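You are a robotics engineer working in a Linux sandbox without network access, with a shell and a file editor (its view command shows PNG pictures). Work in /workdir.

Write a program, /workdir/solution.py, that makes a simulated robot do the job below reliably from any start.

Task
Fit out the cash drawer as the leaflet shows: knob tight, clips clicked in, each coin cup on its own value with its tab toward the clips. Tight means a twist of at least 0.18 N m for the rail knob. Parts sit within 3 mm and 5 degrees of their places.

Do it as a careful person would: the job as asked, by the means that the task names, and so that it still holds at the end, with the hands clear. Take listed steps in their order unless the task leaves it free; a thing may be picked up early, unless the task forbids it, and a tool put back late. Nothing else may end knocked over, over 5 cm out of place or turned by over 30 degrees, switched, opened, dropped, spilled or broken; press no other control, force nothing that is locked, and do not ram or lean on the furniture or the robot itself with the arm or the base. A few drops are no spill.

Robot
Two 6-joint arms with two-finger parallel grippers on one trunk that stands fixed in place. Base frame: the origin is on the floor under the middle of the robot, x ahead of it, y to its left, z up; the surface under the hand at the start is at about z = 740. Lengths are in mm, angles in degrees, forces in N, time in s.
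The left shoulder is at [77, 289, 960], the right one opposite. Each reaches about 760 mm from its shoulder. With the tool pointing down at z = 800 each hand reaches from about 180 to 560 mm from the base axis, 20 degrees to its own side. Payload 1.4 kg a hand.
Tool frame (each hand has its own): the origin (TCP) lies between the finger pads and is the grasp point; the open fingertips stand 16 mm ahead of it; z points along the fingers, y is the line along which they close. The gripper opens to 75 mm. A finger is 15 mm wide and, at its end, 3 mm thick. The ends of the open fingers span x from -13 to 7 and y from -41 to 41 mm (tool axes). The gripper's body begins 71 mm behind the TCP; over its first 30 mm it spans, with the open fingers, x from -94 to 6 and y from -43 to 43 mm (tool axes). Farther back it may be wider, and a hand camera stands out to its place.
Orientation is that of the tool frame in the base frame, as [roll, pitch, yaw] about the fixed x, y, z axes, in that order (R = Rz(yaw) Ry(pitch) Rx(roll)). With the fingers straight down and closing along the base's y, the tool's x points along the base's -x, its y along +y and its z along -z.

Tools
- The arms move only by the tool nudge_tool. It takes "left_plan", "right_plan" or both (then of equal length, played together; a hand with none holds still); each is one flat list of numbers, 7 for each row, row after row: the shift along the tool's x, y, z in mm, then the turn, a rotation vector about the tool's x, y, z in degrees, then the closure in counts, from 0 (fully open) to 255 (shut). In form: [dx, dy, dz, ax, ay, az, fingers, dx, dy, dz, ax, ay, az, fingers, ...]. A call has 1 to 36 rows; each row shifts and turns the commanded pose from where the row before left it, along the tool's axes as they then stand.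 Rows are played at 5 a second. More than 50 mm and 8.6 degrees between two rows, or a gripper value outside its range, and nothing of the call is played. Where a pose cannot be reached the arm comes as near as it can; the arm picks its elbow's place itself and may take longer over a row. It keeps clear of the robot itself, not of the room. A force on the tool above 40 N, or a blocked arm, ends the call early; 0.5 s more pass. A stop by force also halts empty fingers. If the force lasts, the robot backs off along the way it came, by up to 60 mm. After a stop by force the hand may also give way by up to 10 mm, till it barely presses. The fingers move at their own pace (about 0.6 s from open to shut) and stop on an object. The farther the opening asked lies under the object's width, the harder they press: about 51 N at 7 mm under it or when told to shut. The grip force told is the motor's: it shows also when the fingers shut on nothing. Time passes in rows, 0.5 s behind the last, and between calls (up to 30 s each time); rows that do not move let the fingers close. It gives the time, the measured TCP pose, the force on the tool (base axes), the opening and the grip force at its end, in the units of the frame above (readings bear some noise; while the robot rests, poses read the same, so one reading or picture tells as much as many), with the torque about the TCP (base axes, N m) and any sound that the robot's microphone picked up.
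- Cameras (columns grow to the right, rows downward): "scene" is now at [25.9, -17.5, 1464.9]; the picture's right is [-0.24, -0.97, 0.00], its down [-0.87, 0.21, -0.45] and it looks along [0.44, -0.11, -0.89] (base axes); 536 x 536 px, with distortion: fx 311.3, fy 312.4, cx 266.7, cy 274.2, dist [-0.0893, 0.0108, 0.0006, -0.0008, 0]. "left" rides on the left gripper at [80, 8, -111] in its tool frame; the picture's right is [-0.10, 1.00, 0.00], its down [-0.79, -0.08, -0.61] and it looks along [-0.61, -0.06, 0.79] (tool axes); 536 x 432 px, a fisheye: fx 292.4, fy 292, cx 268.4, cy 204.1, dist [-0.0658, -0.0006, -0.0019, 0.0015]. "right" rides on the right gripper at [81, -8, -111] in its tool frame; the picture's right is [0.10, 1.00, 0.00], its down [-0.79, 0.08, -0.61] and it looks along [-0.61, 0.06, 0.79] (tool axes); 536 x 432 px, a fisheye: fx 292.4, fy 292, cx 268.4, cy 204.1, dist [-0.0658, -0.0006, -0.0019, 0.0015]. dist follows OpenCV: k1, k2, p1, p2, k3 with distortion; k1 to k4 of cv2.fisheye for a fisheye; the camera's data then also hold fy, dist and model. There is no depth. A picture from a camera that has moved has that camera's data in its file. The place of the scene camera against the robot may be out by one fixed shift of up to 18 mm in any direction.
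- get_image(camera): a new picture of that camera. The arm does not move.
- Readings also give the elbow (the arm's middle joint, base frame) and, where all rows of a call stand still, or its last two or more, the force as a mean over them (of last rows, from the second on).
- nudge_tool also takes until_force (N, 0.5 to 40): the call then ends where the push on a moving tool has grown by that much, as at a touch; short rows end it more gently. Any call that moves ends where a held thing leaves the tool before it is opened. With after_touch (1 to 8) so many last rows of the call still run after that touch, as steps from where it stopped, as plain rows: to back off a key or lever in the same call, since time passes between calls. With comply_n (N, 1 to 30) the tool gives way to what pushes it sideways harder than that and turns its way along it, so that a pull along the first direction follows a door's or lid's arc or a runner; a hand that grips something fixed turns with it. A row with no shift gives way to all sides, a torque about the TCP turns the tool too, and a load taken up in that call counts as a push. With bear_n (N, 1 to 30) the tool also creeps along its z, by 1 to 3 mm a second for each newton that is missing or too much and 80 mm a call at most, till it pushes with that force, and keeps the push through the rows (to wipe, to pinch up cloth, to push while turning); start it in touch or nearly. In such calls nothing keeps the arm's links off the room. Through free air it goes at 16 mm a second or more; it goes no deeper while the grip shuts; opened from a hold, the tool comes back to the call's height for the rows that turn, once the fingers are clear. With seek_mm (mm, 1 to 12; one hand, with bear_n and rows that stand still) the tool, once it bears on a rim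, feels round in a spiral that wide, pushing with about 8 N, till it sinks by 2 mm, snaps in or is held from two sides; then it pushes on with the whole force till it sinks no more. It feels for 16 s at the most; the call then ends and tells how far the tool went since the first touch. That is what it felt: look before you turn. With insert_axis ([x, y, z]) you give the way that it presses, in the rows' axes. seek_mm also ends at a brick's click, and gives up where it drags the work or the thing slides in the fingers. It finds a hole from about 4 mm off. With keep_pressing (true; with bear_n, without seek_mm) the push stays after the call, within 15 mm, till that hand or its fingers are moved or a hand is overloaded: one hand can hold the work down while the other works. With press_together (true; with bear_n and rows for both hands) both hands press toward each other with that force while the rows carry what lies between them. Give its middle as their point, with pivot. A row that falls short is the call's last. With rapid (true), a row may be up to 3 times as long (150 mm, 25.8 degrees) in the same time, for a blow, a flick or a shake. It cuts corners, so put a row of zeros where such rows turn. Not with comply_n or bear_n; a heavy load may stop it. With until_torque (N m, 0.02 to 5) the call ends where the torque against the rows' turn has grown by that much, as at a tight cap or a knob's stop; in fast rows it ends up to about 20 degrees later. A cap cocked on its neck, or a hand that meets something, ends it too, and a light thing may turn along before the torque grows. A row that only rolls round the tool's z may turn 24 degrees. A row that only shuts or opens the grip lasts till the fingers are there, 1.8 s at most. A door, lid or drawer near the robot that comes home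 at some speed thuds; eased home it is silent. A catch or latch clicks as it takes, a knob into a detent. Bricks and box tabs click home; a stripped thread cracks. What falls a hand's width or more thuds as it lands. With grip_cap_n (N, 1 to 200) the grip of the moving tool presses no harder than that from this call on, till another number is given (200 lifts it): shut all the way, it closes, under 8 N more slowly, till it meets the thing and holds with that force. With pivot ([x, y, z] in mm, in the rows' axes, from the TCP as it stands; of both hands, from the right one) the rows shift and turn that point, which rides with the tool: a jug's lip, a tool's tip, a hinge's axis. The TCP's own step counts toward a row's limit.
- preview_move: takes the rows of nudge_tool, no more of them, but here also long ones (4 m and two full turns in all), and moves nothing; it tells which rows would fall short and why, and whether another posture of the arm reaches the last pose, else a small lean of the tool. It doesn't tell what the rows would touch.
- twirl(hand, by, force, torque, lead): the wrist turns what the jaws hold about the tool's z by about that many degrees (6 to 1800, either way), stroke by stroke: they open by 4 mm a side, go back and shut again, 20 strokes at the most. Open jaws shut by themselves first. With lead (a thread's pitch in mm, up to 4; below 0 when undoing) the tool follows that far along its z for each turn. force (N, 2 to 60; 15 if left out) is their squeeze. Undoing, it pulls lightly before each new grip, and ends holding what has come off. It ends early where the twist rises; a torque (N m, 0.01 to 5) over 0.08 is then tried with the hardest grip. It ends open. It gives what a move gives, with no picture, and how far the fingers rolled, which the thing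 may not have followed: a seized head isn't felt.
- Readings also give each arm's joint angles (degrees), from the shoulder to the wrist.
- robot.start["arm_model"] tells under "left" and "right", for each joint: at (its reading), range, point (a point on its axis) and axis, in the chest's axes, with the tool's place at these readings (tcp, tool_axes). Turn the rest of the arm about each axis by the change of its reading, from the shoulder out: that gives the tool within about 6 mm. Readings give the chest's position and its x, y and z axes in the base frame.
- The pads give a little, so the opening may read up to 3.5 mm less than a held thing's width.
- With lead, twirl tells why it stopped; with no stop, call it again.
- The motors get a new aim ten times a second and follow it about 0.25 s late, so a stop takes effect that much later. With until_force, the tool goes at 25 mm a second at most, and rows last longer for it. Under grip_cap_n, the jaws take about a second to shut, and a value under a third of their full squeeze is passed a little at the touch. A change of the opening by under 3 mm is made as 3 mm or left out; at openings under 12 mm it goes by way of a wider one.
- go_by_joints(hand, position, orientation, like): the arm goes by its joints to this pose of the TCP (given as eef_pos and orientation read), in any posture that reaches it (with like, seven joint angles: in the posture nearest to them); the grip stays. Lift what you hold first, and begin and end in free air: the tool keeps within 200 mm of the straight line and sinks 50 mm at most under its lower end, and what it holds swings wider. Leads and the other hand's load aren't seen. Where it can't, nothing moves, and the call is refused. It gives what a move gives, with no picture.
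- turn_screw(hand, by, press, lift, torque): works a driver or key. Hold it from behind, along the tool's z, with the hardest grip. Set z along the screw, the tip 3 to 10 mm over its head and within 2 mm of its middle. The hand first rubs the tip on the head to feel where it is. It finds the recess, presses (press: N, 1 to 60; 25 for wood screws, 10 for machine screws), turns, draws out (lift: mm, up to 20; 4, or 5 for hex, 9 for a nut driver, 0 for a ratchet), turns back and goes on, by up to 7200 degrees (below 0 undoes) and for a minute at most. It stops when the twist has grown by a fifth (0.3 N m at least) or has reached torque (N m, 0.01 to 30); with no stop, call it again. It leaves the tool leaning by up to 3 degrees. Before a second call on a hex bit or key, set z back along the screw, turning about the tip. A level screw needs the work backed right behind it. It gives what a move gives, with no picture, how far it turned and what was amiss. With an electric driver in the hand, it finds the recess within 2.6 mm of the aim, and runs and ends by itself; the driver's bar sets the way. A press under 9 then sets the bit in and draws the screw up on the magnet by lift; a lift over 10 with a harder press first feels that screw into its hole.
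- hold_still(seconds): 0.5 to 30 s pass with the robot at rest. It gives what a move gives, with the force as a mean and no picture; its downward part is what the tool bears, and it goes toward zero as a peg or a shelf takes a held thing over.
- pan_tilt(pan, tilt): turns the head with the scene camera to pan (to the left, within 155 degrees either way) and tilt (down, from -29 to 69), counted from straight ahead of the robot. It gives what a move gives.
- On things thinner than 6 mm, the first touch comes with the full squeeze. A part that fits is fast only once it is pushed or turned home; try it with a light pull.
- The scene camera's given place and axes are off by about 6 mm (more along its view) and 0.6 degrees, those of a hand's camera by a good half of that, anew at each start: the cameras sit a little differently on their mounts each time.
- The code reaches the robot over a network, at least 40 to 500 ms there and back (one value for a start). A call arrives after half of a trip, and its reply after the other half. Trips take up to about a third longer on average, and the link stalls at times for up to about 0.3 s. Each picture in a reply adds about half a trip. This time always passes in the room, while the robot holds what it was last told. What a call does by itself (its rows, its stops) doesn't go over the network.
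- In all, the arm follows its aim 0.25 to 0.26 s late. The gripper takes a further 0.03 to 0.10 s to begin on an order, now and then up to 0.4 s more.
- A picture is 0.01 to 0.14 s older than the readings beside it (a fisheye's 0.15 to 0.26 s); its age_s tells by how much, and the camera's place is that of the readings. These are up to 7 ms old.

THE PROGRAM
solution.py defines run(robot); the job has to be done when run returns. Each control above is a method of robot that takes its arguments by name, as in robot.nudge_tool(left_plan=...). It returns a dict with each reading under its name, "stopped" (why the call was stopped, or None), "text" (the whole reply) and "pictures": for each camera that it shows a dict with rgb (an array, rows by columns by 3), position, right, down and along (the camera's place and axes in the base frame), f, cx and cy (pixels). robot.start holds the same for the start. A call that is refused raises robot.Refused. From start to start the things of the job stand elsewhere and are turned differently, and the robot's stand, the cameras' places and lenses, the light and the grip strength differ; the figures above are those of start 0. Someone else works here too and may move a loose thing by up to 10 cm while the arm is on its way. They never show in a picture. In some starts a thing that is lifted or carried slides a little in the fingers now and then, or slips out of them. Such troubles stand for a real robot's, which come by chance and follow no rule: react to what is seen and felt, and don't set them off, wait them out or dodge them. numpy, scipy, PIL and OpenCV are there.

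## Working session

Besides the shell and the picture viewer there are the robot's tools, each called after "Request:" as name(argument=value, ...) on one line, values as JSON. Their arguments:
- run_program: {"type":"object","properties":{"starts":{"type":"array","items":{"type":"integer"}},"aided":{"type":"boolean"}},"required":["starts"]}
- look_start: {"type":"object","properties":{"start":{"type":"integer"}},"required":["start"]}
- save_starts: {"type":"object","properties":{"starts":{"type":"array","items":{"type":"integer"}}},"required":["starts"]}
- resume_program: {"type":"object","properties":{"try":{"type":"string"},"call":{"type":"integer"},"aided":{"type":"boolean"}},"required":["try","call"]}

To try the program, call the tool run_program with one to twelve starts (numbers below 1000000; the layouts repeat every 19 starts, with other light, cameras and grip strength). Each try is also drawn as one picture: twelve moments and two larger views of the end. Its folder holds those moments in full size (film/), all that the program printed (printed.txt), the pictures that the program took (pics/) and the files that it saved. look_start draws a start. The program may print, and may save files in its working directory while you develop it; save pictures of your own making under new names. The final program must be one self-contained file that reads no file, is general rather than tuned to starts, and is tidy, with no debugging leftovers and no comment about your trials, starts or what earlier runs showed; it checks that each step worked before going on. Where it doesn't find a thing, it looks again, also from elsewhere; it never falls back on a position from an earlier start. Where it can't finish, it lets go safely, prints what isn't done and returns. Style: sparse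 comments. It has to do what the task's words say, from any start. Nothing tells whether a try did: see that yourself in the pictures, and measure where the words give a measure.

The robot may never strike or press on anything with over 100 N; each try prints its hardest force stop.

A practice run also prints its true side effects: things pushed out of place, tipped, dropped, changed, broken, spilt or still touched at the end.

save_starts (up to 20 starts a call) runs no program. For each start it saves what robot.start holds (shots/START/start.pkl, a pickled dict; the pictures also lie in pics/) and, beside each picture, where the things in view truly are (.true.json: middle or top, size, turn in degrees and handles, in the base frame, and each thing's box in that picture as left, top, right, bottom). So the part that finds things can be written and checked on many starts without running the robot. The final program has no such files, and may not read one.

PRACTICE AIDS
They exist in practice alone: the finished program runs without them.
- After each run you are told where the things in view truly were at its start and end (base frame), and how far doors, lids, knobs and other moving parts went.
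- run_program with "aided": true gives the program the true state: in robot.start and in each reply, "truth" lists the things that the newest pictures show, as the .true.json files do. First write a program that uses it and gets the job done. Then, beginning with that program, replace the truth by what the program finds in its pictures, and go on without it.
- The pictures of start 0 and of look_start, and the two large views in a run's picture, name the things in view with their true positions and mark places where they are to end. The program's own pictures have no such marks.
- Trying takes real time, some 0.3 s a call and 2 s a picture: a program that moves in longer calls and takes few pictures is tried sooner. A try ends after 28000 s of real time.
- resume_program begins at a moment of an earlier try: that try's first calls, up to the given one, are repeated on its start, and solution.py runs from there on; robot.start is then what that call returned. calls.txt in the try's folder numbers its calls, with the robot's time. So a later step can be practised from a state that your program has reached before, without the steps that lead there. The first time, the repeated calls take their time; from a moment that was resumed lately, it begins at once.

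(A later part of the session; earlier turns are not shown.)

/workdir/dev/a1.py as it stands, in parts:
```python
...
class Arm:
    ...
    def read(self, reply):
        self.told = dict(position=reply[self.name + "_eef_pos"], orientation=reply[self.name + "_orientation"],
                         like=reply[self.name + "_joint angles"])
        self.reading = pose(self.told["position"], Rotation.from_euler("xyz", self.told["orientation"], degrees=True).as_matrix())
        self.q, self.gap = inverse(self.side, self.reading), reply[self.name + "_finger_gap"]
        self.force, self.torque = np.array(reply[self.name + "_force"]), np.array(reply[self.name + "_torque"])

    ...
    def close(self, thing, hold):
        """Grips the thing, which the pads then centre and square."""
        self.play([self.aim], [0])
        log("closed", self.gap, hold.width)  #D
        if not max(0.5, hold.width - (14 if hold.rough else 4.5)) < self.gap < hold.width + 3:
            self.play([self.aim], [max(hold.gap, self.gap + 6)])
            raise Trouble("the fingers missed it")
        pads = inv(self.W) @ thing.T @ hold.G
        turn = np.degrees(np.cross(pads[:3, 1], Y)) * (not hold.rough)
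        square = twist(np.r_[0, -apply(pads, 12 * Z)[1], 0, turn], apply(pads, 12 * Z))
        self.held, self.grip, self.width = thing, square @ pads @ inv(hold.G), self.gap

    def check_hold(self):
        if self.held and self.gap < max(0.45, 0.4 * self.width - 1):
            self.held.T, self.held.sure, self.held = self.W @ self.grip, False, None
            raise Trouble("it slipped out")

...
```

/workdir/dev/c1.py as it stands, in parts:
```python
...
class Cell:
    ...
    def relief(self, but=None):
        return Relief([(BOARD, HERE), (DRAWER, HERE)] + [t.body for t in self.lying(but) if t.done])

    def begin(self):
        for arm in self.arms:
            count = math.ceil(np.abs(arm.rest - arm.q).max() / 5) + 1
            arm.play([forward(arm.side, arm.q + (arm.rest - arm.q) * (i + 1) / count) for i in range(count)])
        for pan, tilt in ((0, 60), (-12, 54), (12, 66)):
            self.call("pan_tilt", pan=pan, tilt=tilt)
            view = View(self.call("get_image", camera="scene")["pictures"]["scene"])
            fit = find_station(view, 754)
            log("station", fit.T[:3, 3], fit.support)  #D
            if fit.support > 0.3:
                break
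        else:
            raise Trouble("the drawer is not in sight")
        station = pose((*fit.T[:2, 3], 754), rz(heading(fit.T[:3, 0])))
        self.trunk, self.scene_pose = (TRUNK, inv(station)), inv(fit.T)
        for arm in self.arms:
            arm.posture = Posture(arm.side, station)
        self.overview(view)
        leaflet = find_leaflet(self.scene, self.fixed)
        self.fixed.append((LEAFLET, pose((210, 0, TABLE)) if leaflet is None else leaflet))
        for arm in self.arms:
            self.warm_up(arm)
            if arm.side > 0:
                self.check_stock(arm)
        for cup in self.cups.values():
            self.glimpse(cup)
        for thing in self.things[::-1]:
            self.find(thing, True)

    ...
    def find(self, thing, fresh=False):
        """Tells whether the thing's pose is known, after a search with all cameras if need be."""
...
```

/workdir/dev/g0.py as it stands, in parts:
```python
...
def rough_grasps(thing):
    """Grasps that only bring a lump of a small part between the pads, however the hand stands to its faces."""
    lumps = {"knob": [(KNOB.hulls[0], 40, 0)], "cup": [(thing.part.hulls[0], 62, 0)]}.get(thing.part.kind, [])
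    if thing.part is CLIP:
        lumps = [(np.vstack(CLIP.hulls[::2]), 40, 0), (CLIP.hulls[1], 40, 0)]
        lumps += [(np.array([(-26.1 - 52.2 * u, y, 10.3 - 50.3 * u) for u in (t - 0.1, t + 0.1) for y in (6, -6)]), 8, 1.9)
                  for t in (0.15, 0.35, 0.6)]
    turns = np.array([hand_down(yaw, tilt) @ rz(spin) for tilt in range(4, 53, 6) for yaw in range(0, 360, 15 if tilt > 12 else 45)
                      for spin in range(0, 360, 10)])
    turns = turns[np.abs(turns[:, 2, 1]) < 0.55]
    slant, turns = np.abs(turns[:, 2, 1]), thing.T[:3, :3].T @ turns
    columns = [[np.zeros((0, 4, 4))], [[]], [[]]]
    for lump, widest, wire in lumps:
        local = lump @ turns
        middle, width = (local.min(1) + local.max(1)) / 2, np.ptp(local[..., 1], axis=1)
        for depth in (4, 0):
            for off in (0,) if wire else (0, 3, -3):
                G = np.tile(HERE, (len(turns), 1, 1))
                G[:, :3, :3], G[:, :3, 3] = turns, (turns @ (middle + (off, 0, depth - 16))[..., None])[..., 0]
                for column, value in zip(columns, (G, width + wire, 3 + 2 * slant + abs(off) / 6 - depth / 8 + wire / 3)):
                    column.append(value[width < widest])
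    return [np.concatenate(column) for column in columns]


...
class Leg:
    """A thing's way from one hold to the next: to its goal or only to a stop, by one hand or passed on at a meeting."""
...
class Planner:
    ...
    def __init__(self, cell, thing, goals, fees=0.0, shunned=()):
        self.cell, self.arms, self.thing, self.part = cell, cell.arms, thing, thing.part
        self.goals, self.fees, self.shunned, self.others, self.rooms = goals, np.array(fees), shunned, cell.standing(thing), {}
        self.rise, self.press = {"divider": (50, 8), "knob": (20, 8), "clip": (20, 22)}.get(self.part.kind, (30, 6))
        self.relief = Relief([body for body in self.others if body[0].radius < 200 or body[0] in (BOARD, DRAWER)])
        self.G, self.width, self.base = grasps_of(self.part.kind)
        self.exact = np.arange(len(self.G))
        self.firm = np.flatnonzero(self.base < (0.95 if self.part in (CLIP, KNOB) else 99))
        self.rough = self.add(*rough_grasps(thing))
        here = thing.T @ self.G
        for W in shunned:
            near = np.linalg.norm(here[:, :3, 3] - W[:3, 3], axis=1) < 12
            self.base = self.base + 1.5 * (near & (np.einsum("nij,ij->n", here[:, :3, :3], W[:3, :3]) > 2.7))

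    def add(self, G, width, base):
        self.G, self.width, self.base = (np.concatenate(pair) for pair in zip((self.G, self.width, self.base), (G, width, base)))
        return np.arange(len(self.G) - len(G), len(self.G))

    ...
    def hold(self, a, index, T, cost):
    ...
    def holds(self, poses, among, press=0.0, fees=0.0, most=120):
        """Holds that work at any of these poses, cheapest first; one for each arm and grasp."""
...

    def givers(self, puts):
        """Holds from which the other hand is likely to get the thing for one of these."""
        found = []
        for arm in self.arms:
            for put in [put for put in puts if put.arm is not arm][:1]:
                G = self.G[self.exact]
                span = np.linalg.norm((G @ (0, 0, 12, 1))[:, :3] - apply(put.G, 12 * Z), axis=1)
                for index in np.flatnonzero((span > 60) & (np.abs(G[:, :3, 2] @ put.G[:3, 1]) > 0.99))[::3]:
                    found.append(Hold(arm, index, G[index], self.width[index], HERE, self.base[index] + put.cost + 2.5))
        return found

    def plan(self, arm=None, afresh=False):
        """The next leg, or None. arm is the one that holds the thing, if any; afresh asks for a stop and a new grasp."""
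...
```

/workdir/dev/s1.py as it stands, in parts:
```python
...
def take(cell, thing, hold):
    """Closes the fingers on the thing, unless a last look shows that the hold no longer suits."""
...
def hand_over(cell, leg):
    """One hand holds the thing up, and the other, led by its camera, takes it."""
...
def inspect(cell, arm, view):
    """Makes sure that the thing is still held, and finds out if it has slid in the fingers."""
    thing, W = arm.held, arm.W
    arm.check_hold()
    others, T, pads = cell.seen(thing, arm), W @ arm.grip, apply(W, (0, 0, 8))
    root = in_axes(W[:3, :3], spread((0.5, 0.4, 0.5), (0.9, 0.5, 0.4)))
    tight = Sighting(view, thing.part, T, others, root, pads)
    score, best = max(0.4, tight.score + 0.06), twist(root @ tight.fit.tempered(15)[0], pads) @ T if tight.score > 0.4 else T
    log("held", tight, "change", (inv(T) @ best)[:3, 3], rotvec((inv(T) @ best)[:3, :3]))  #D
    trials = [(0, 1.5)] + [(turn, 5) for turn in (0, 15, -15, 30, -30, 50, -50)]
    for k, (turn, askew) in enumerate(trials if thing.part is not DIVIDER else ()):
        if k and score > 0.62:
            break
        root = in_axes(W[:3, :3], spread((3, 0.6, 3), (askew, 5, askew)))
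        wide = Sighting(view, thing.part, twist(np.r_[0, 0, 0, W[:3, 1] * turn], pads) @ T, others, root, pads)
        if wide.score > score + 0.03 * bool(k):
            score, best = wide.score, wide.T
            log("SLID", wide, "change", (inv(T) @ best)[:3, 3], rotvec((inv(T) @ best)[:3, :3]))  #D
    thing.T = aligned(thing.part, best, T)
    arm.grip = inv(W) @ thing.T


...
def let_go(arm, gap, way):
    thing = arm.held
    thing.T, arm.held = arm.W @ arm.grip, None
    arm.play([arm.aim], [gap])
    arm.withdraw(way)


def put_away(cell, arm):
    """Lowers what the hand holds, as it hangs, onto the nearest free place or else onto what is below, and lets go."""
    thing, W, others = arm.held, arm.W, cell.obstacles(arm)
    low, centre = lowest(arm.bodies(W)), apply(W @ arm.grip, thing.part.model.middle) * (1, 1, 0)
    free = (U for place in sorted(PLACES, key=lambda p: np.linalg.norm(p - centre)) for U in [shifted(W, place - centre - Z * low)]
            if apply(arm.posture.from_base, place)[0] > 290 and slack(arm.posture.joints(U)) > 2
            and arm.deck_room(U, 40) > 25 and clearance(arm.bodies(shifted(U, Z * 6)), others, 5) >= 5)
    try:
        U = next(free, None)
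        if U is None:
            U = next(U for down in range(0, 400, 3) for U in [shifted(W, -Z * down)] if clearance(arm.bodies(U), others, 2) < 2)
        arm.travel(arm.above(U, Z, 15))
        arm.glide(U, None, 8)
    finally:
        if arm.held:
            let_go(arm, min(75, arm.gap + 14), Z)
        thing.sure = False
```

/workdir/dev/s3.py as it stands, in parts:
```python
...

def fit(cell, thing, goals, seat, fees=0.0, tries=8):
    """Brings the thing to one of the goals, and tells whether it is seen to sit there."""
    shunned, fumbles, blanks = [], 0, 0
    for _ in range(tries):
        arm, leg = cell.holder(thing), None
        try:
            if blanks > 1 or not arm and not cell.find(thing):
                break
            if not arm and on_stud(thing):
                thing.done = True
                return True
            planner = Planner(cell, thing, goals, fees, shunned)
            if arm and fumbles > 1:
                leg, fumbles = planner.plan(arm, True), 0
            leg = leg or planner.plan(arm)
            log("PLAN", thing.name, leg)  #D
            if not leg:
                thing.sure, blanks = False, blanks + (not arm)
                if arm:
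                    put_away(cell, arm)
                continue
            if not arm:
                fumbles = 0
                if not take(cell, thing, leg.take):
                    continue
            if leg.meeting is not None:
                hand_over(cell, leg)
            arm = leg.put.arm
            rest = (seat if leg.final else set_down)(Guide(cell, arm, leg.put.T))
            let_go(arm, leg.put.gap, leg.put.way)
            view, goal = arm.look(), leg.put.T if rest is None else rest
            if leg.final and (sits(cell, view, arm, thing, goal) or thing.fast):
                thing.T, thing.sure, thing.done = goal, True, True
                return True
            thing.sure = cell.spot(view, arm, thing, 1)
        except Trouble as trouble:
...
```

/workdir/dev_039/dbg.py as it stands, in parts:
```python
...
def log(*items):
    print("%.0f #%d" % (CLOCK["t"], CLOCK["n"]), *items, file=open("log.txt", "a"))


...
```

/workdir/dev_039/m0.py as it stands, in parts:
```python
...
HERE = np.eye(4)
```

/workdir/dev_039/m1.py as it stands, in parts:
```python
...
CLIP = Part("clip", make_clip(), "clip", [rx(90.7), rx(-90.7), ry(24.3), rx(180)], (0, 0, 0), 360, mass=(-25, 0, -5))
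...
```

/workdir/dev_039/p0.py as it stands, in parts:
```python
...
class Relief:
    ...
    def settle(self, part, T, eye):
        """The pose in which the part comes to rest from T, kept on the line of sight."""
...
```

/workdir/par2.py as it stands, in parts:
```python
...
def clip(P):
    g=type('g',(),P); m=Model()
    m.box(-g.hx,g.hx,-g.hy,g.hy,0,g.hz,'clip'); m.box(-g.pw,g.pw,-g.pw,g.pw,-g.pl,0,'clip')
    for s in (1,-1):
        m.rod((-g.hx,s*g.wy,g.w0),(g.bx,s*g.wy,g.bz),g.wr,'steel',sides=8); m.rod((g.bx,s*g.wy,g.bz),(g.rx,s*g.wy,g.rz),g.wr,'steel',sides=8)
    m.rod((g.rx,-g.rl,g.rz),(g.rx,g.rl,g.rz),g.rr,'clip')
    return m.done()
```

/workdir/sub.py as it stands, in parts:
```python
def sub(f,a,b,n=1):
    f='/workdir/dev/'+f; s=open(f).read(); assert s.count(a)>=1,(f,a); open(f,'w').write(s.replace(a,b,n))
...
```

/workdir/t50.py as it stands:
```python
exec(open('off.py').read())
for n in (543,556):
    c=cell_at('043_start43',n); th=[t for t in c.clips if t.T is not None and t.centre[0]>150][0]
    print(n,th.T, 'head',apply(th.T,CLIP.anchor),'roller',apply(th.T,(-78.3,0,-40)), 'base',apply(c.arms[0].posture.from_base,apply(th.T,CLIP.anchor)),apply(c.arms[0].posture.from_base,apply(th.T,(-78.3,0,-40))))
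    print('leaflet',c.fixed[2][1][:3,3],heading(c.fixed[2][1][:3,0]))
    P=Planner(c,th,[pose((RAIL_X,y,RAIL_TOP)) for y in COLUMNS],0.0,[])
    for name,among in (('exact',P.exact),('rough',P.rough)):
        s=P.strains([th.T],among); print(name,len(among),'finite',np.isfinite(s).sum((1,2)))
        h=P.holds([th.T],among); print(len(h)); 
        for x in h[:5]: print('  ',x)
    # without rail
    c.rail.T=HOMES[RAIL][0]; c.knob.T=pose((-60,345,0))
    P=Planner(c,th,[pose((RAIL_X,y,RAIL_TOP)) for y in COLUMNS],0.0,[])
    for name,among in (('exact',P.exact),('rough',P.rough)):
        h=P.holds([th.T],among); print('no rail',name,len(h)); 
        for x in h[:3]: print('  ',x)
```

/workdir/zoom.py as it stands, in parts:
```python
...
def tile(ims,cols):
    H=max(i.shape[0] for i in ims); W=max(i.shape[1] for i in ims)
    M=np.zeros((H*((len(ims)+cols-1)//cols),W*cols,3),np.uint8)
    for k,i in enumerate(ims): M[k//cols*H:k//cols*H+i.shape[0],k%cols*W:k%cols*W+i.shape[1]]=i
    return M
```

```bash
cd /workdir; cp -r dev dev_043; grep -n "0, 0, -111\|80, \|EYE" dev/k0.py dev/m0.py dev/k1.py | head; python - <<'E'
from sub import *
sub('g0.py','''        lumps += [(np.array([(-26.1 - 52.2 * u, y, 10.3 - 50.3 * u) for u in (t - 0.1, t + 0.1) for y in (6, -6)]), 8, 1.9)
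''','''        lumps += [(np.array([(-26.1 - 52.2 * u, y, 10.3 - 50.3 * u) for u in (t - 0.1, t + 0.1) for y in (6, -6)]), 16, 1.9)
''')
sub('g0.py','''    turns = turns[np.abs(turns[:, 2, 1]) < 0.55]
''','''    turns = turns[np.abs(turns[:, 2, 1]) < (0.68 if thing.part is CLIP else 0.55)]
''')
sub('g0.py','''        for depth in (4, 0):
            for off in (0,) if wire else (0, 3, -3):
                G = np.tile(HERE, (len(turns), 1, 1))
                G[:, :3, :3], G[:, :3, 3] = turns, (turns @ (middle + (off, 0, depth - 16))[..., None])[..., 0]
                for column, value in zip(columns, (G, width + wire, 3 + 2 * slant + abs(off) / 6 - depth / 8 + wire / 3)):
''','''        askew = width / 25 + 0.4 if wire else 5 * (1 - np.abs(turns[:, :, 1]).max(1)) * (thing.part is CLIP and lump is lumps[0][0])
        for depth in (8, 4, 0) if wire else (4, 0):
            for off in (0,) if wire else (0, 3, -3):
                G = np.tile(HERE, (len(turns), 1, 1))
                G[:, :3, :3], G[:, :3, 3] = turns, (turns @ (middle + (off, 0, depth - 16))[..., None])[..., 0]
                for column, value in zip(columns, (G, width + wire, 3 + 2 * slant + askew + abs(off) / 6 - depth / 8)):
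''')
sub('g0.py','''        self.rough = self.add(*rough_grasps(thing))
''','''        eyes, corners = self.G @ np.r_[80, 0, -111, 1], self.part.model.corners
        blinding = 27 - np.linalg.norm(eyes[:, :3] - np.clip(eyes[:, :3], corners.min(0), corners.max(0)), axis=1)
        self.base = self.base + np.maximum(0, blinding) / 5
        self.rough = self.add(*rough_grasps(thing))
''')
sub('s1.py','''        if wide.score > score + 0.03 * bool(k):
''','''        if wide.score > score + 0.03 * bool(k) + 0.15 * (wide.share < tight.share / 2):
''')
E
sed -i 's/^    # without rail/    print(P.plan()); continue/' t50.py; time python t50.py; cat tp3.py
```

```text
dev/m0.py:20:    m = Model().box(-230, 480, -720, 720, -40, TABLE, "table", False)
dev/m0.py:27:        m.box(s * 70, s * 80, 382, 418, 0, 8, "wood")
dev/m0.py:104:    m.box(-94, 14, -gap / 2 - 26, gap / 2 + 26, -80, -57, "hand", False).box(-94, 8, -54, 54, -105, -70, "hand", False)
dev/m0.py:105:    return m.box(-80, -8, -36, 36, -230, -100, "hand", False).done()
543 [[  0.56  -0.44  -0.7  188.69]
 [  0.77  -0.03   0.63 136.02]
 [ -0.3   -0.9    0.33  -2.4 ]
 [  0.     0.     0.     1.  ]] head [182.36 141.7    0.54] roller [173.18  50.08   7.86] base [652.02 149.99 740.68] [642.83  58.4  748.27]
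leaflet [286.75  35.39 -14.  ] -0.8559605060865679
exact 4416 finite [14  0]
0
rough 113472 finite [2307   23]
21
   <left c5.78 tilt34 tip[ 3.53 -0.54  5.01] y[0.63 0.27 0.73] gap48>
   <left c6.00 tilt34 tip[1.9  1.93 5.49] y[0.63 0.27 0.73] gap48>
   <left c6.17 tilt34 tip[ 1.29 -2.53  7.66] y[0.63 0.27 0.73] gap48>
   <left c6.31 tilt34 tip[-0.34 -0.05  8.14] y[0.63 0.27 0.73] gap48>
   <left c6.62 tilt34 tip[ 3.85 -0.53  5.29] y[0.52 0.41 0.75] gap42>
<left c6.17 tilt34 tip[ 1.29 -2.53  7.66] y[0.63 0.27 0.73] gap48> -> <left c5.13 tilt33 tip[ 1.29 -2.53  7.66] y[0.63 0.27 0.73] gap41> ROUGH STOP[ 47.02 334.     9.29] r[ 0.  24.3  0. ]
556 [[  0.02   1.     0.05 194.38]
 [  0.9   -0.04   0.44 155.97]
 [  0.44   0.04  -0.9    5.37]
 [  0.     0.     0.     1.  ]] head [194.85 159.95  -2.69] roller [190.75  68.13   6.48] base [664.97 168.02 737.92] [660.83  76.22 747.27]
leaflet [286.75  35.39 -14.  ] -0.8559605060865679
exact 4416 finite [43  6]
0
rough 102960 finite [3459    8]
76
   <left c4.33 tilt40 tip[-0.38  1.26 10.71] y[ 0.86 -0.3   0.41] gap46>
   <left c4.64 tilt40 tip[ 0.33 -1.08  7.54] y[ 0.86 -0.3   0.41] gap46>
   <left c4.99 tilt40 tip[-78.3   0.  -40. ] y[0.87 0.22 0.44] gap30>
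   <left c5.01 tilt40 tip[1.05 3.53 9.36] y[ 0.86 -0.3   0.41] gap46>
   <left c5.16 tilt40 tip[1.76 1.19 6.19] y[ 0.86 -0.3   0.41] gap46>
None
__name__='x'
exec(open('tp2.py').read())
def show(leg):
    if not leg: return 'NONE !!!!!!'
    s=desc(leg.take)+(' ROUGH' if leg.take.rough else '')+' -> '+desc(leg.put)
    return s+(' PASS' if leg.meeting is not None else '')+(' y%.0f'%leg.put.T[1,3] if leg.final else ' STOP %s up%s'%(leg.put.T[:3,3].round(0),leg.put.T[2,:3].round(1)))
def order(clip): return (1 if clip.at_home else 0 if clip.centre[0] > 150 else 2, clip.centre[1])
for k in map(int,sys.argv[1:]):
    c=survey(k); print('== layout',k,inv(c.trunk[1])[:2,3].round(0)); jobs=goals_of(c)
    jobs[5:9]=sorted(jobs[5:9],key=lambda j:order(j[0]))
    if k==4: c.cups['red'].T=c.cups['red'].T@pose((0,0,30),rx(180)); c.cups['red'].T[2,3]=0
    if k==12: c.knob.T=pose((218,145.5,11.8),rx(180))
    for t,goals,press in jobs:
        fees=0
        if t.part is CLIP:
            s=[T[1,3] for T in c.free_sockets(t)]
            if t.at_home: s=[s[max(0,len(s)-1-sum(not u.done and order(u)[0]>1 for u in c.clips))]]
            goals=[pose((RAIL_X,y,RAIL_TOP)) for y in s]; fees=np.subtract(s,s[-1])/50
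        for n in range(4):
            t0=time.time(); P=Planner(c,t,goals,fees); leg=P.plan()
            if n or not leg or not leg.final or leg.meeting is not None or os.environ.get("ALL"): print('  ',t.name,t.centre.round(0),'%.1fs'%(time.time()-t0),show(leg))
            if not leg: t.T=goals[-1]; break
            t.T=leg.put.T
            if leg.final: break
        t.done=True
        if t.part is RAIL: t.T=goals[0]
real	0m15.803s
user	0m15.570s
sys	0m0.351s
```

```bash
cd /workdir; python - <<'E'
import glob,re
for f in sorted(glob.glob('runs/0[2-4]*/log.txt')):
    L=open(f).read().splitlines()
    for i,l in enumerate(L):
        if 'PLAN' in l and 'ROUGH' in l and 'c0.00' not in l[:60]:
            out=[]
            for m in L[i+1:i+40]:
                w=m.split()
                if len(w)<3: continue
                if w[2]=='PLAN': break
                if w[2] in('closed','TROUBLE','take'): out.append(' '.join(x[:5] if x[0].isdigit() else x for x in w[2:8]))
                if w[2] in('held','SLID'): out.append(w[2]+w[3])
            print(f[5:-8],' '.join(l.split('->')[0].split()[1:]).replace('PLAN ',''),'|','; '.join(out)[:150])
E
```

```text
026_start14 #277 clip <left c3.27 tilt22 tip[1.3 2.9 5.8] y[ 0.5 -0. 0.8] gap46> | take 3.742 5.650 2; closed 17.1 29.90; held<0.08; SLID<0.47; SLID<0.52; held<0.48
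026_start4 #225 clip <left c6.45 tilt22 tip[-44.4 -0. -7.3] y[ 0.7 0.5 -0.5] gap26> | take 0.671 3.175 1.953; closed 2.6 9.578; held<0.50; SLID<0.69; held<0.70
026_start5 #207 clip <left c4.76 tilt34 tip[ 1. -2.7 7.5] y[0.6 0.2 0.8] gap48> | TROUBLE clip it is not in
026_start5 #211 clip <left c6.45 tilt34 tip[ 0.7 -2.6 7.4] y[0.7 0.1 0.7] gap46> | TROUBLE clip it is not in
026_start5 #215 clip <left c7.67 tilt34 tip[ 1. -2.7 7.6] y[0.6 0.2 0.8] gap48> | TROUBLE clip it is not in
026_start5 #219 clip <left c9.73 tilt28 tip[-0.8 -0.3 8. ] y[0.6 0.2 0.8] gap48> | TROUBLE clip it is not in
026_start5 #223 clip <left c11.21 tilt28 tip[-0.8 -0.3 8. ] y[0.6 0.2 0.8] gap48> | TROUBLE clip it is not in
026_start5 #227 clip <left c12.44 tilt34 tip[ 0.6 -2.6 7.3] y[0.7 0.1 0.7] gap46> | TROUBLE clip it is not in
026_start5 #231 clip <left c13.94 tilt34 tip[ 0.6 -2.6 7.3] y[0.7 0.1 0.7] gap46> | TROUBLE clip it is not in
026_start5 #235 clip <left c15.41 tilt34 tip[ 0.6 -2.6 7.3] y[0.7 0.1 0.7] gap46> | TROUBLE clip it is not in
026_start5 #305 clip <left c4.16 tilt34 tip[-0.3 -0.1 8.4] y[ 0.7 -0.1 0.7] gap45> | TROUBLE clip it is not in
026_start5 #309 clip <left c6.26 tilt34 tip[-0.3 -0. 8.2] y[0.6 0.3 0.7] gap48> | TROUBLE clip it is not in
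026_start5 #313 clip <left c7.68 tilt34 tip[ 1.1 -2.6 7.6] y[0.6 0.2 0.8] gap48> | TROUBLE clip it is not in
026_start5 #317 clip <left c9.15 tilt34 tip[ 1. -2.7 7.6] y[0.6 0.2 0.8] gap48> | TROUBLE clip it is not in
026_start5 #321 clip <left c10.70 tilt34 tip[ 1.1 -2.6 7.6] y[0.6 0.2 0.8] gap48> | TROUBLE clip it is not in
026_start5 #325 clip <left c12.22 tilt34 tip[ 1.1 -2.7 7.6] y[0.6 0.2 0.8] gap48> | TROUBLE clip it is not in
026_start5 #329 clip <left c13.68 tilt34 tip[ 1. -2.7 7.6] y[0.6 0.2 0.8] gap48> | TROUBLE clip it is not in
026_start5 #333 clip <left c15.21 tilt34 tip[ 1.1 -2.7 7.6] y[0.6 0.2 0.8] gap48> | TROUBLE clip it is not in
026_start5 #337 clip <left c4.69 tilt34 tip[ 1.1 -2.6 7.6] y[0.6 0.2 0.8] gap48> | TROUBLE clip it is not in
026_start5 #341 clip <left c6.18 tilt34 tip[ 1. -2.7 7.6] y[0.6 0.2 0.8] gap48> | TROUBLE clip it is not in
026_start5 #345 clip <left c7.70 tilt34 tip[ 1.1 -2.7 7.6] y[0.6 0.2 0.8] gap48> | TROUBLE clip it is not in
026_start5 #349 clip <left c9.14 tilt34 tip[ 1. -2.7 7.6] y[0.6 0.2 0.8] gap48> | TROUBLE clip it is not in
026_start5 #353 clip <left c10.70 tilt34 tip[ 1.1 -2.7 7.6] y[0.6 0.2 0.8] gap48> | TROUBLE clip it is not in
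026_start5 #357 clip <left c12.18 tilt34 tip[ 1.1 -2.7 7.6] y[0.6 0.2 0.8] gap48> | TROUBLE clip it is not in
026_start5 #361 clip <left c13.68 tilt34 tip[ 1. -2.7 7.6] y[0.6 0.2 0.8] gap48> | TROUBLE clip it is not in
026_start5 #365 clip <left c15.18 tilt34 tip[ 1. -2.7 7.6] y[0.6 0.2 0.8] gap48> | TROUBLE clip it is not in
026_start5 #369 clip <left c4.66 tilt34 tip[ 1. -2.7 7.6] y[0.6 0.2 0.8] gap48> | TROUBLE clip it is not in
026_start5 #373 clip <left c6.20 tilt34 tip[ 1.1 -2.7 7.6] y[0.6 0.2 0.8] gap48> | TROUBLE clip it is not in
026_start5 #377 clip <left c7.70 tilt34 tip[ 1. -2.7 7.6] y[0.6 0.2 0.8] gap48> | TROUBLE clip it is not in
026_start5 #381 clip <left c9.16 tilt34 tip[ 1. -2.7 7.6] y[0.6 0.2 0.8] gap48> | TROUBLE clip it is not in
026_start5 #385 clip <left c10.67 tilt34 tip[ 1. -2.7 7.6] y[0.6 0.2 0.8] gap48> | TROUBLE clip it is not in
026_start5 #389 clip <left c12.15 tilt34 tip[ 1. -2.7 7.6] y[0.6 0.2 0.8] gap48> | TROUBLE clip it is not in
026_start5 #393 clip <left c13.71 tilt34 tip[ 1.1 -2.7 7.6] y[0.6 0.2 0.8] gap48> | TROUBLE clip it is not in
026_start5 #397 clip <left c15.18 tilt34 tip[ 1. -2.7 7.6] y[0.6 0.2 0.8] gap48> | TROUBLE clip it is not in
026_start5 #401 clip <left c4.74 tilt34 tip[ 1.1 -2.6 7.6] y[0.6 0.2 0.8] gap48> | TROUBLE clip it is not in
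026_start5 #405 clip <left c6.20 tilt34 tip[ 1.1 -2.7 7.6] y[0.6 0.2 0.8] gap48> | TROUBLE clip it is not in
026_start5 #409 clip <left c7.67 tilt34 tip[ 1. -2.7 7.6] y[0.6 0.2 0.8] gap48> | TROUBLE clip it is not in
026_start5 #413 clip <left c9.16 tilt34 tip[ 1. -2.7 7.6] y[0.6 0.2 0.8] gap48> | TROUBLE clip it is not in
026_start5 #417 clip <left c10.63 tilt34 tip[ 1. -2.7 7.6] y[0.6 0.2 0.8] gap48> | TROUBLE clip it is not in
026_start5 #421 clip <left c12.16 tilt34 tip[ 1. -2.7 7.6] y[0.6 0.2 0.8] gap48> | TROUBLE clip it is not in
026_start5 #425 clip <left c13.68 tilt34 tip[ 1.1 -2.7 7.6] y[0.6 0.2 0.8] gap48> | TROUBLE clip it is not in
026_start5 #429 clip <left c15.25 tilt34 tip[ 1. -2.7 7.6] y[0.6 0.2 0.8] gap48> | TROUBLE clip it is not in
026_start5 #433 clip <left c4.64 tilt34 tip[ 1. -2.7 7.6] y[0.6 0.2 0.8] gap48> | TROUBLE clip it is not in
026_start5 #437 clip <left c6.14 tilt34 tip[ 1. -2.7 7.6] y[0.6 0.2 0.8] gap48> | TROUBLE clip it is not in
026_start5 #441 clip <left c7.63 tilt34 tip[ 1. -2.7 7.6] y[0.6 0.2 0.8] gap48> | TROUBLE clip it is not in
026_start5 #445 clip <left c9.19 tilt34 tip[ 1. -2.7 7.6] y[0.6 0.2 0.8] gap48> | TROUBLE clip it is not in
026_start5 #449 clip <left c10.67 tilt34 tip[ 1.1 -2.7 7.6] y[0.6 0.2 0.8] gap48> | TROUBLE clip it is not in
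026_start5 #453 clip <left c12.19 tilt34 tip[ 1.1 -2.7 7.6] y[0.6 0.2 0.8] gap48> | TROUBLE clip it is not in
026_start5 #457 clip <left c13.68 tilt34 tip[ 1. -2.7 7.6] y[0.6 0.2 0.8] gap48> | TROUBLE clip it is not in
026_start5 #461 clip <left c15.15 tilt34 tip[ 1. -2.7 7.6] y[0.6 0.2 0.8] gap48> | TROUBLE clip it is not in
026_start8 #214 clip <right c3.47 tilt16 tip[-0.8 -0.3 7.8] y[-0.6 -0.2 -0.8] gap48> | TROUBLE clip the arm fell short
026_start8 #216 clip <right c3.93 tilt28 tip[-46.6 3.2 -8.2] y[ 0.6 0.2 -0.8] gap22> | take 3.580 2.137 2; TROUBLE clip the fingers met something
026_start8 #223 clip <right c4.24 tilt22 tip[-78.3 0. -40. ] y[-0.8 -0.3 0.6] gap32> | TROUBLE clip it is not in
026_start8 #227 clip <right c4.58 tilt28 tip[-78.3 0. -40. ] y[ 0.3 0.1 -0.9] gap29> | take 1.956 0.396 2; TROUBLE clip the fingers met something
026_start8 #233 clip <right c4.56 tilt16 tip[-58.9 3.7 -20.4] y[-0.8 -0.3 0.5] gap24> | TROUBLE clip it is not in
026_start8 #237 clip <right c5.05 tilt16 tip[-0.8 -0.3 7.8] y[-0.6 -0.2 -0.8] gap48> | take 1.147 1.186 2; TROUBLE clip the fingers met something
026_start8 #243 clip <right c4.38 tilt46 tip[-78.3 0. -40. ] y[ 0.7 0.2 -0.6] gap31> | take 171.9 131.4 -2.8462963104248047
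026_start8 #245 clip <right c4.07 tilt16 tip[ 2.8 -1.1 3.6] y[ 0.3 0.9 -0. ] gap32> | take 15.33 131.4 -3.435443162918091
026_start8 #322 clip <right c3.45 tilt16 tip[-0.9 -0.2 7.8] y[-0.6 -0.2 -0.8] gap47> | take 2.305 0.805 2; closed 28.1 31.39; held<0.52; SLID<0.72; held<0.73
026_start9 #244 clip <right c4.46 tilt28 tip[0.6 0.7 7.5] y[-0.9 0.1 -0.3] gap43> | take 1.468 5.561 2; closed 21.7 26.78; held<0.53; SLID<0.78; held<0.65
029_start27 #336 clip <right c3.47 tilt16 tip[-0.8 -0.3 7.8] y[-0.6 -0.2 -0.8] gap48> | TROUBLE clip the arm fell short
029_start27 #338 clip <right c4.02 tilt28 tip[-46.7 3.2 -8.2] y[ 0.6 0.2 -0.8] gap22> | take 2.867 2.124 2; closed 3.0 6.111; held<0.19; SLID<0.71; held<0.68; SLID<0.88
037_start23 #265 clip <left c5.78 tilt34 tip[-77.8 -1.6 -37.5] y[-0.9 -0.4 -0.1] gap33> | take 2.517 4.742 -1.1939773559570312
037_start23 #268 clip <left c5.59 tilt34 tip[-78.3 -0. -40. ] y[-0.7 -0.5 0.5] gap28> | take 0.713 0.594 0.939; closed 9.1 18.74; held<0.10; held<0.09
037_start24 #271 clip <left c13.37 tilt28 tip[-0.8 -0.3 8. ] y[0.6 0.2 0.8] gap41> | take 0.0 0.0 1.867; closed 17.1 31.74; TROUBLE clip the fingers missed it
037_start24 #281 clip <left c3.93 tilt40 tip[2. 2.3 4.9] y[0.3 0.1 1. ] gap46> | take 0.0 1.207 0.821; closed 27.0 29.55; held<0.53; SLID<0.61; SLID<0.64; held<0.82
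037_start27 #279 clip <right c3.54 tilt16 tip[-0.8 -0.3 7.8] y[-0.6 -0.2 -0.8] gap48> | take 0.0 0.0 2; closed 27.8 31.80; held<0.87; held<0.87
037_start28 #260 clip <right c5.07 tilt34 tip[0.5 0.8 7.8] y[-0.9 -0. -0.4] gap42> | take 3.155 3.501 -1.3395195007324219
037_start28 #262 clip <right c4.93 tilt28 tip[0.7 0.8 7.3] y[-0.9 0.1 -0.3] gap43> | take 2.456 1.144 2; closed 21.2 27.14; held<0.44; SLID<0.76; held<0.63
037_start33 #252 clip <left c3.25 tilt22 tip[1.3 3. 5.9] y[ 0.5 -0. 0.8] gap46> | take 1.441 2.193 2; closed 17.5 30.08; held<0.03; SLID<0.45; held<0.45; SLID<0.54
039_start27 #235 clip <right c3.90 tilt16 tip[-0.8 -0.3 7.8] y[-0.6 -0.2 -0.8] gap48> | take 0.0 0.0 2; closed 27.1 31.86; held<0.57; SLID<0.76; held<0.76; SLID<0.90
039_start28 #217 clip <right c5.57 tilt28 tip[ 1.6 -1.4 10.5] y[-0.8 -0. 0.6] gap44> | take 0.590 2.589 1.049; closed 27.0 27.84; held<0.66; SLID<0.80; held<0.81
039_start29 #353 clip <left c3.52 tilt16 tip[ 0.3 -0.9 5.7] y[-0.1 0.3 1. ] gap45> | take 10.87 3.148 2
041_start42 #281 clip <left c5.88 tilt52 tip[-76.5 -1.9 -38.5] y[-0.8 -0.5 0.4] gap34> | take 2.529 3.194 2; closed 8.4 18.37; held<0.15; SLID<0.57; TROUBLE clip it has slid in
041_start43 #284 clip <left c13.12 tilt28 tip[ 1.6 -2.1 7.3] y[0.7 0.2 0.7] gap47> | take 0.0 0.0 2; closed 17.1 31.40; TROUBLE clip the fingers missed it
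041_start43 #293 clip <left c5.26 tilt40 tip[ 2.9 -0.1 4.8] y[0.7 0. 0.7] gap45> | take 0.455 0.593 1.762; closed 28.5 29.36; held<0.43; SLID<0.65; held<0.73
041_start52 #248 clip <left c3.82 tilt22 tip[-78.3 0. -40. ] y[0. 0.3 1. ] gap32> | take 1.118 2.767 2; closed 8.6 15.87; held<0.13; SLID<0.43; SLID<0.53; TROUBLE clip it has slid in
041_start53 #389 grey cup <right c2.75 tilt4 tip[ 0.1 -0.8 10.8] y[-1. -0.1 0. ] gap70> | take 164.6 8.060 2
043_start43 #543 clip <left c4.65 tilt34 tip[1.9 1.9 5.5] y[0.6 0.3 0.7] gap48> | take 0.0 0.0 0.968; closed 0.0 31.84; TROUBLE clip the fingers missed it
043_start47 #255 clip <right c5.61 tilt22 tip[0.5 0.1 8.5] y[-0.7 -0.2 0.7] gap40> | take 0.155 1.992 1.131; closed 28.5 31.08; held<0.61; SLID<0.77; held<0.77
```

```bash
cd /workdir; python - <<'E'
from sub import *
sub('g0.py','''        for depth in (8, 4, 0) if wire else (4, 0):
''','''        for depth in (8, 4, 0):
''')
sub('g0.py','''    turns = turns[np.abs(turns[:, 2, 1]) < (0.68 if thing.part is CLIP else 0.55)]
''','''    turns = turns[np.abs(turns[:, 2, 1]) < 0.55]
''')
sub('a1.py','''        if not max(0.5, hold.width - (14 if hold.rough else 4.5)) < self.gap < hold.width + 3:
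''','''        if not max(0.5, 0 if hold.rough else hold.width - 4.5) < self.gap < hold.width + 3:
''')
sub('g0.py','''    def givers(self, puts):
''','''    def anyhow(self):
        """A leg that only lifts the thing, for it to be laid where it is easier to take."""
        takes = self.holds([self.thing.T], np.r_[self.exact, self.rough], most=20)
        return Leg(takes[0], None, False) if takes else None

    def givers(self, puts):
''')
sub('s3.py','''            if blanks > 1 or not arm and not cell.find(thing):
''','''            if blanks > 3 or not arm and not cell.find(thing):
''')
sub('s3.py','''            leg = leg or planner.plan(arm)
''','''            leg = leg or planner.plan(arm) or (planner.anyhow() if not arm and 0 < blanks < 3 else None)
''')
sub('s3.py','''            if leg.meeting is not None:
                hand_over(cell, leg)
''','''            if not leg.put:
                blanks += 1
                put_away(cell, leg.take.arm)
                continue
            if leg.meeting is not None:
                hand_over(cell, leg)
''')
sub('s3.py','''fees=0.0, tries=8)''','''fees=0.0, tries=10)''')
sub('c1.py','''    def begin(self):
''','''    def lose(self, thing):
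        """A thing that was let go unseen lies somewhere below."""
        thing.T, thing.sure = self.relief(thing).settle(thing.part, thing.T, thing.centre + 500 * Z), False

    def begin(self):
''')
sub('a1.py','''            self.held.T, self.held.sure, self.held = self.W @ self.grip, False, None
''','''            thing, self.held = self.held, None
            thing.T = self.W @ self.grip
            self.cell.lose(thing)
''')
sub('s1.py','''            let_go(arm, min(75, arm.gap + 14), Z)
        thing.sure = False
''','''            let_go(arm, min(75, arm.gap + 14), Z)
        cell.lose(thing)
''')
E
cat dev/dbg.py | sed -n 1,82p | grep -n "Leg\|put" ; cat dev/s2.py; cat dev/main.py
```

```text
18:Leg.__str__ = lambda l: "%s -> %s %s%s%s" % (l.take, l.put, "ROUGH " * bool(l.take.rough), "PASS " * (l.meeting is not None), "goal" if l.final else "STOP") + brief(l.put.T)


def seat_divider(guide):
    """Dips the rear end and slides it into its slot up to the ledge, then feels for the front slot and levels out."""
    way = guide.arm.side
    guide.place, guide.point = -7.3 * SHIFT_X + 4.5 * PITCH, 62 * X
    guide.hover(43)
    guide.peck(38.7, None, SHIFT_Y, 0.7, 12)
    for _ in range(3):
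        if guide.go(28) < 33:
            break
        guide.go(43)
        guide.place[0] -= 1.5
    guide.place[:2] += (3.5, 1.2 * way) - guide.offset()[:2]
    first = guide.place[1]
    for _ in range(16):
        guide.go(28, pace=1.5)
        x, y, _ = guide.offset()
        if x > -1.7:
            break
        if y * way > 3.3 or (guide.place[1] - first) * way > 9:
            way = -way
        guide.place[1] += 2.2 * way
    if guide.offset()[0] < -3:
        raise Trouble("it does not find the rear slot")
    guide.goal = shifted(guide.goal, Y * 0.6 * (guide.offset()[1] - 1.1 * way))
    guide.place[1], guide.place[4] = 0.4 * way, 2.5
    guide.point = -62 * X
    guide.peck(32.6, None, 0.5 * SHIFT_Y - math.degrees(1 / 124) * YAW, 0.7, 12, lift=3, depth=5)
    guide.place[4], guide.point = 0, np.zeros(3)
    guide.place[0] -= 2
    for h in (19, 8, -3):
        if guide.go(h) > h + 6 and guide.go(h + 9, h - 3) > h + 6:
            raise Trouble("it sticks in the slots")


def seat_rail(guide):
    """Threads the rail on the stud, then turns it till it drops on the pegs. Fingers that reach below it let go early."""
    early = guide.goal[2, 3] - LEDGE
    guide.goal = shifted(guide.goal, -Z * early)
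    guide.hover(24)
    guide.peck(19.8)
    guide.peck(8.5, -math.degrees(1 / 141) * YAW, None, 1.0, 12, beyond=141 * Y)
    guide.go(early - 2)
    return guide.goal


def press(cell, arm, W):
    """Presses down from W, ever harder, and tells whether that brought a click. It ends with a light load."""
    clicks, start, down = cell.clicks, arm.W[2, 3], 3.0
    while down < 42:
        before = arm.force[2]
        stopped = arm.glide(shifted(W, -Z * down), None, 5)
        log("press", down, "F", arm.force, "sunk", start - arm.W[2, 3], "gap", arm.gap)  #D
        if stopped or cell.clicks > clicks or arm.force[2] > 32 or start - arm.W[2, 3] - BEND * arm.force[2] > 9:
            break
        down += 2.5 if arm.force[2] - before > 8 or np.linalg.norm(arm.force) > 22 else 4.5
    arm.play([blend(arm.aim, arm.reading, 0.85)] * 2, None, 8)
    return cell.clicks > clicks


def seat_clip(guide):
    """Puts the peg in its socket and presses till it clicks."""
    clicks = guide.cell.clicks
    enter_socket(guide)
    if guide.cell.clicks == clicks:
        press(guide.cell, guide.arm, guide.at(-2))
    guide.arm.held.fast = guide.cell.clicks > clicks


def press_clip(cell, clip):
    """Presses a clip that has not clicked home with the shut fingertips."""
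    top, others = apply(clip.T, (0, 0, 17.4)), cell.standing(clip)
    turns = np.array([hand_down(yaw, tilt) for yaw in range(-90, 91, 15) for tilt in range(0, 53, 6)])
    poses = np.array([pose(top - R @ (np.clip(-25 * R[2, 0], -6, 5), 0, 16), R) for R in turns])
    costs = np.array([strain(arm, poses, 30) for arm in cell.arms])
    for a, k in zip(*np.unravel_index(np.argsort(costs, axis=None), costs.shape)):
        if np.isfinite(costs[a, k]) and clearance(hand_at(poses[k], 0), others, 4) >= 4:
            arm, W = cell.arms[a], poses[k]
            cell.other(arm).park()
            arm.travel(arm.above(W, Z, 30), 0)
            arm.look()
            try:
                reach(arm, shifted(W, Z * 5), Z, (10, 0))
                clip.fast = press(cell, arm, W)
            finally:
                arm.withdraw(Z)
            return


def seat_cup(guide):
    """Keeps off the walls till it is between them, then slides down along them and feels for the gap between the ribs."""
    x, y = guide.goal[:2, 3]
    wall, side = (1 if x > -78 else -1) * SHIFT_X, np.sign(y) * (abs(y) > 75) * SHIFT_Y
    guide.place = off = -2 * wall - 0.7 * side
    guide.hover(46)
    for h, share in ((36, 1), (27, x > -78), (19, 0)):
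        guide.place = off * share
        reached = guide.go(h)
        if reached > h + 2.5 and guide.load > 3:
            guide.peck(reached, play=1.5, tries=8, depth=5)
        else:
            guide.arm.correct(guide.at(h), 0.7)
    guide.place = 4 * wall + 2 * side
    try:
        guide.peck(8.2, None, SHIFT_Y, 0.7, 10, sunk=2.5, depth=4.5, broad=True)
    except Trouble:
        guide.place = np.zeros(6)
        guide.peck(8.2, play=0.7, tries=20, sunk=2.5, depth=4.5, broad=True)
    middle = 0.5 * (guide.offset()[:2] - 2.3 * (wall + side)[:2])
    for _ in range(3):
        if np.abs(guide.offset()[:2] - middle).max() > 0.6:
            guide.place[:2] += np.clip(middle - guide.offset()[:2], -3, 3)
            guide.go(1)
    guide.go(-1.5)


def best_stroke(cell, shunned):
    """The arm, and the hand's poses along a long and easy clockwise stroke that it can give the knob on its stud."""
    found, others = [], cell.standing(cell.knob)
    turns = np.array([pose((RAIL_X, 0, RAIL_TOP), rz(-a)) for a in np.arange(0, 560, 8)])
    for arm in cell.arms:
        for tilt in np.arange(-30, 61, 7.5):
            R = hand_down(0, tilt)
            W = turns @ pose((0, 0, 19.5) - 10 * R[:, 2], R)
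            q = np.array([arm.posture.joints(shifted(W, Z * up)) for up in (-6, 12)])
            fine = (slack(q).min(0) > 3) & (np.abs(np.diff(q[0], axis=0, prepend=q[0, :1])).max(1) < 25)
            costs = np.maximum(0, 50 - q[1, :, 2]) ** 2 / 25 + np.maximum(0, q[0, :, 3] - 68) ** 2 / 25 - 0.05 * slack(q).min(0)
            costs += 6 * sum(other is arm and np.abs(q[0] - bad).max(1) < 12 for other, bad in shunned)
            for run in (20, 17, 14, 12, 10, 8, 6, 4):
                found += [(tilt ** 2 / 400 + costs[k:k + run].max() - 14 * math.log(run), arm, W[k:k + run])
                          for k in range(len(W) - run) if fine[k:k + run].all()]
    for _, arm, W in sorted(found, key=lambda f: f[0])[:400]:
        if all(clearance(hand_at(U, 50), others, 3) >= 3 for U in W[::-2]):
            return arm, W
    raise Trouble("no hand can turn it")


def seat_knob(guide):
    guide.hover(14)
    guide.peck(10.7, play=1.0, sunk=2.0)
    return shifted(guide.goal, Z * 6.7)


def on_stud(thing):
    x, y, z = thing.T[:3, 3] - (RAIL_X, 0, RAIL_TOP)
    return thing.part is KNOB and math.hypot(x, y) < 7 and -4 < z < 8.7 and thing.T[2, 2] > 0.98


def knob_height(cell, arm):
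    """How far the knob stands above the rail."""
    knob = cell.knob
    T = pose((RAIL_X, 0, knob.T[2, 3]))
    sighting = Sighting(arm.look(cell.fixed[1:2]), KNOB, T, cell.seen(knob, arm), spread((0.5, 0.5, 2.5), 0.5))
    log("knob", sighting)  #D
    if sighting.score < SURE:
        knob.sure = False
        raise Trouble("it is not on the stud")
    knob.T = pose(sighting.T[:3, 3])
    return knob.T[2, 3] - RAIL_TOP


def keep_on_stud(cell, arm):
    """A knob that has not caught the thread yet can ride up onto the stud. It is then seated anew before the fingers open."""
    inspect(cell, arm, arm.look(cell.fixed[1:2]))
    log("riding?", cell.knob.T[:3, 3])  #D
    if cell.knob.T[2, 3] > RAIL_TOP + 9.2:
        Guide(cell, arm, pose((RAIL_X, 0, RAIL_TOP), rz(heading(cell.knob.T[:3, 0])))).peck(10.7, play=1.0, sunk=2.0)
    cell.knob.T, arm.held, arm.trim = pose((RAIL_X, 0, RAIL_TOP + 6.7)), None, np.zeros(6)


def turn_knob(cell, arm, path, drag, loose):
    """One stroke and back. Gives the steps made, how far the knob drew the hand off its path and,
    where it stopped the hand, the twist beyond the joints' drag."""
    arm.play([arm.aim], [0])
    if not 19 < arm.gap < 29:
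        raise Trouble("the fingers missed it")
    grip, onward = inv(arm.W) @ cell.knob.T, [shifted(W, -Z * (3.5 if loose else 2)) for W in path]
    stopped, most = arm.play(arm.paced(onward[:1] + onward, 1.7 if loose else 3.5), until_torque=0.45), 0.0
    at = int(np.argmin([gap_between(W, arm.W)[1] for W in path]))
    if stopped and "torque" not in stopped:
        raise Trouble(stopped)
    if not stopped:
        drag.append(arm.torque[2])
    while stopped and at + 1 < len(path) and most < 0.36:
        at += 1
        arm.glide(path[at])
        most = max(most, arm.torque[2] - np.median(drag))
    log("stroke", at, "most %.2f" % most, arm.torque[2], arm.gap, arm.miss(path[at]))  #D
    if loose:
        arm.held, arm.grip, arm.width = cell.knob, grip, arm.gap
        keep_on_stud(cell, arm)
    drawn = -arm.miss(path[at])[:3]
    if stopped or np.linalg.norm(drawn) > 4:
        arm.play([arm.reading])
    arm.play([arm.aim], [50])
    back = [shifted(path[k], drawn * k / (at + 1)) for k in range(at, -1, -1)]
    if stopped := arm.play(arm.paced(back + path[:1], 5)):
        raise Trouble(stopped)
    return at, np.linalg.norm(drawn), most


def tighten(cell, shunned):
    """Turns the knob stroke by stroke till it is down on the rail and resists with about twice the twist asked."""
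    arm, stroke = best_stroke(cell, shunned)
    log("STROKE", arm.name, len(stroke), arm.posture.joints(stroke[0]), arm.posture.joints(stroke[-1]))  #D
    shunned.append((arm, arm.posture.joints(stroke[0])))
    cell.other(arm).park()
    h, drag, checked, turned, astray = 6, [0.08], [], 0, True
    try:
        while len(checked) < 20:
            if astray:
                arm.travel(arm.above(shifted(stroke[0], Z * h), Z, 35), 50)
                h = knob_height(cell, arm)
                reach(arm, shifted(stroke[0], Z * h), Z, (15, 0))
            arm.trim = np.zeros(6)
            path = [shifted(W, Z * max(0, h - 0.5 - turned / 360)) for W in stroke]
            at, drawn, most = turn_knob(cell, arm, path, drag, h > 5.2)
            turned += 8 * at
            if drawn > 5.5 and len(stroke) > 8:
                stroke = stroke[:2 * len(stroke) // 3]
            astray = np.linalg.norm(arm.miss(path[0])[:3]) > 5
            if astray:
                log("astray", arm.miss(path[0]))  #D
                arm.withdraw(Z, 30)
            if most or turned > 450 or at < 2:
                h, turned = knob_height(cell, arm), 0
                checked.append(h)
                if h < 2.8 and most > (0.36 if len(checked) < 14 else 0.24):
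                    return
                if h > 2.8 and len(checked) > 3 and h > checked[-4] - 0.5:
                    break
        raise Trouble("it does not run down its thread")
    finally:
        if not arm.held:
            arm.play([arm.aim], [50])
            arm.withdraw(Z, 35)


def run(robot):
    cell = Cell(robot)
    try:
        if not resumed(cell):  #D
            cell.begin()  #U
        for step in (fit_dividers, fit_rail, fit_knob, fit_clips, fit_cups):
            if not any(attempt(step, cell) for _ in range(3)):
                break
            log("=====", step.__name__)  #D
    except Trouble as trouble:
        print("Stopped:", trouble)
    finally:
        leave(cell)
    undone = [t.name for t in cell.things if not (t.done and (t.fast or t.part not in (KNOB, CLIP)))]
    print("Not done: " + ", ".join(undone) if undone else "The drawer is fitted out.")
```

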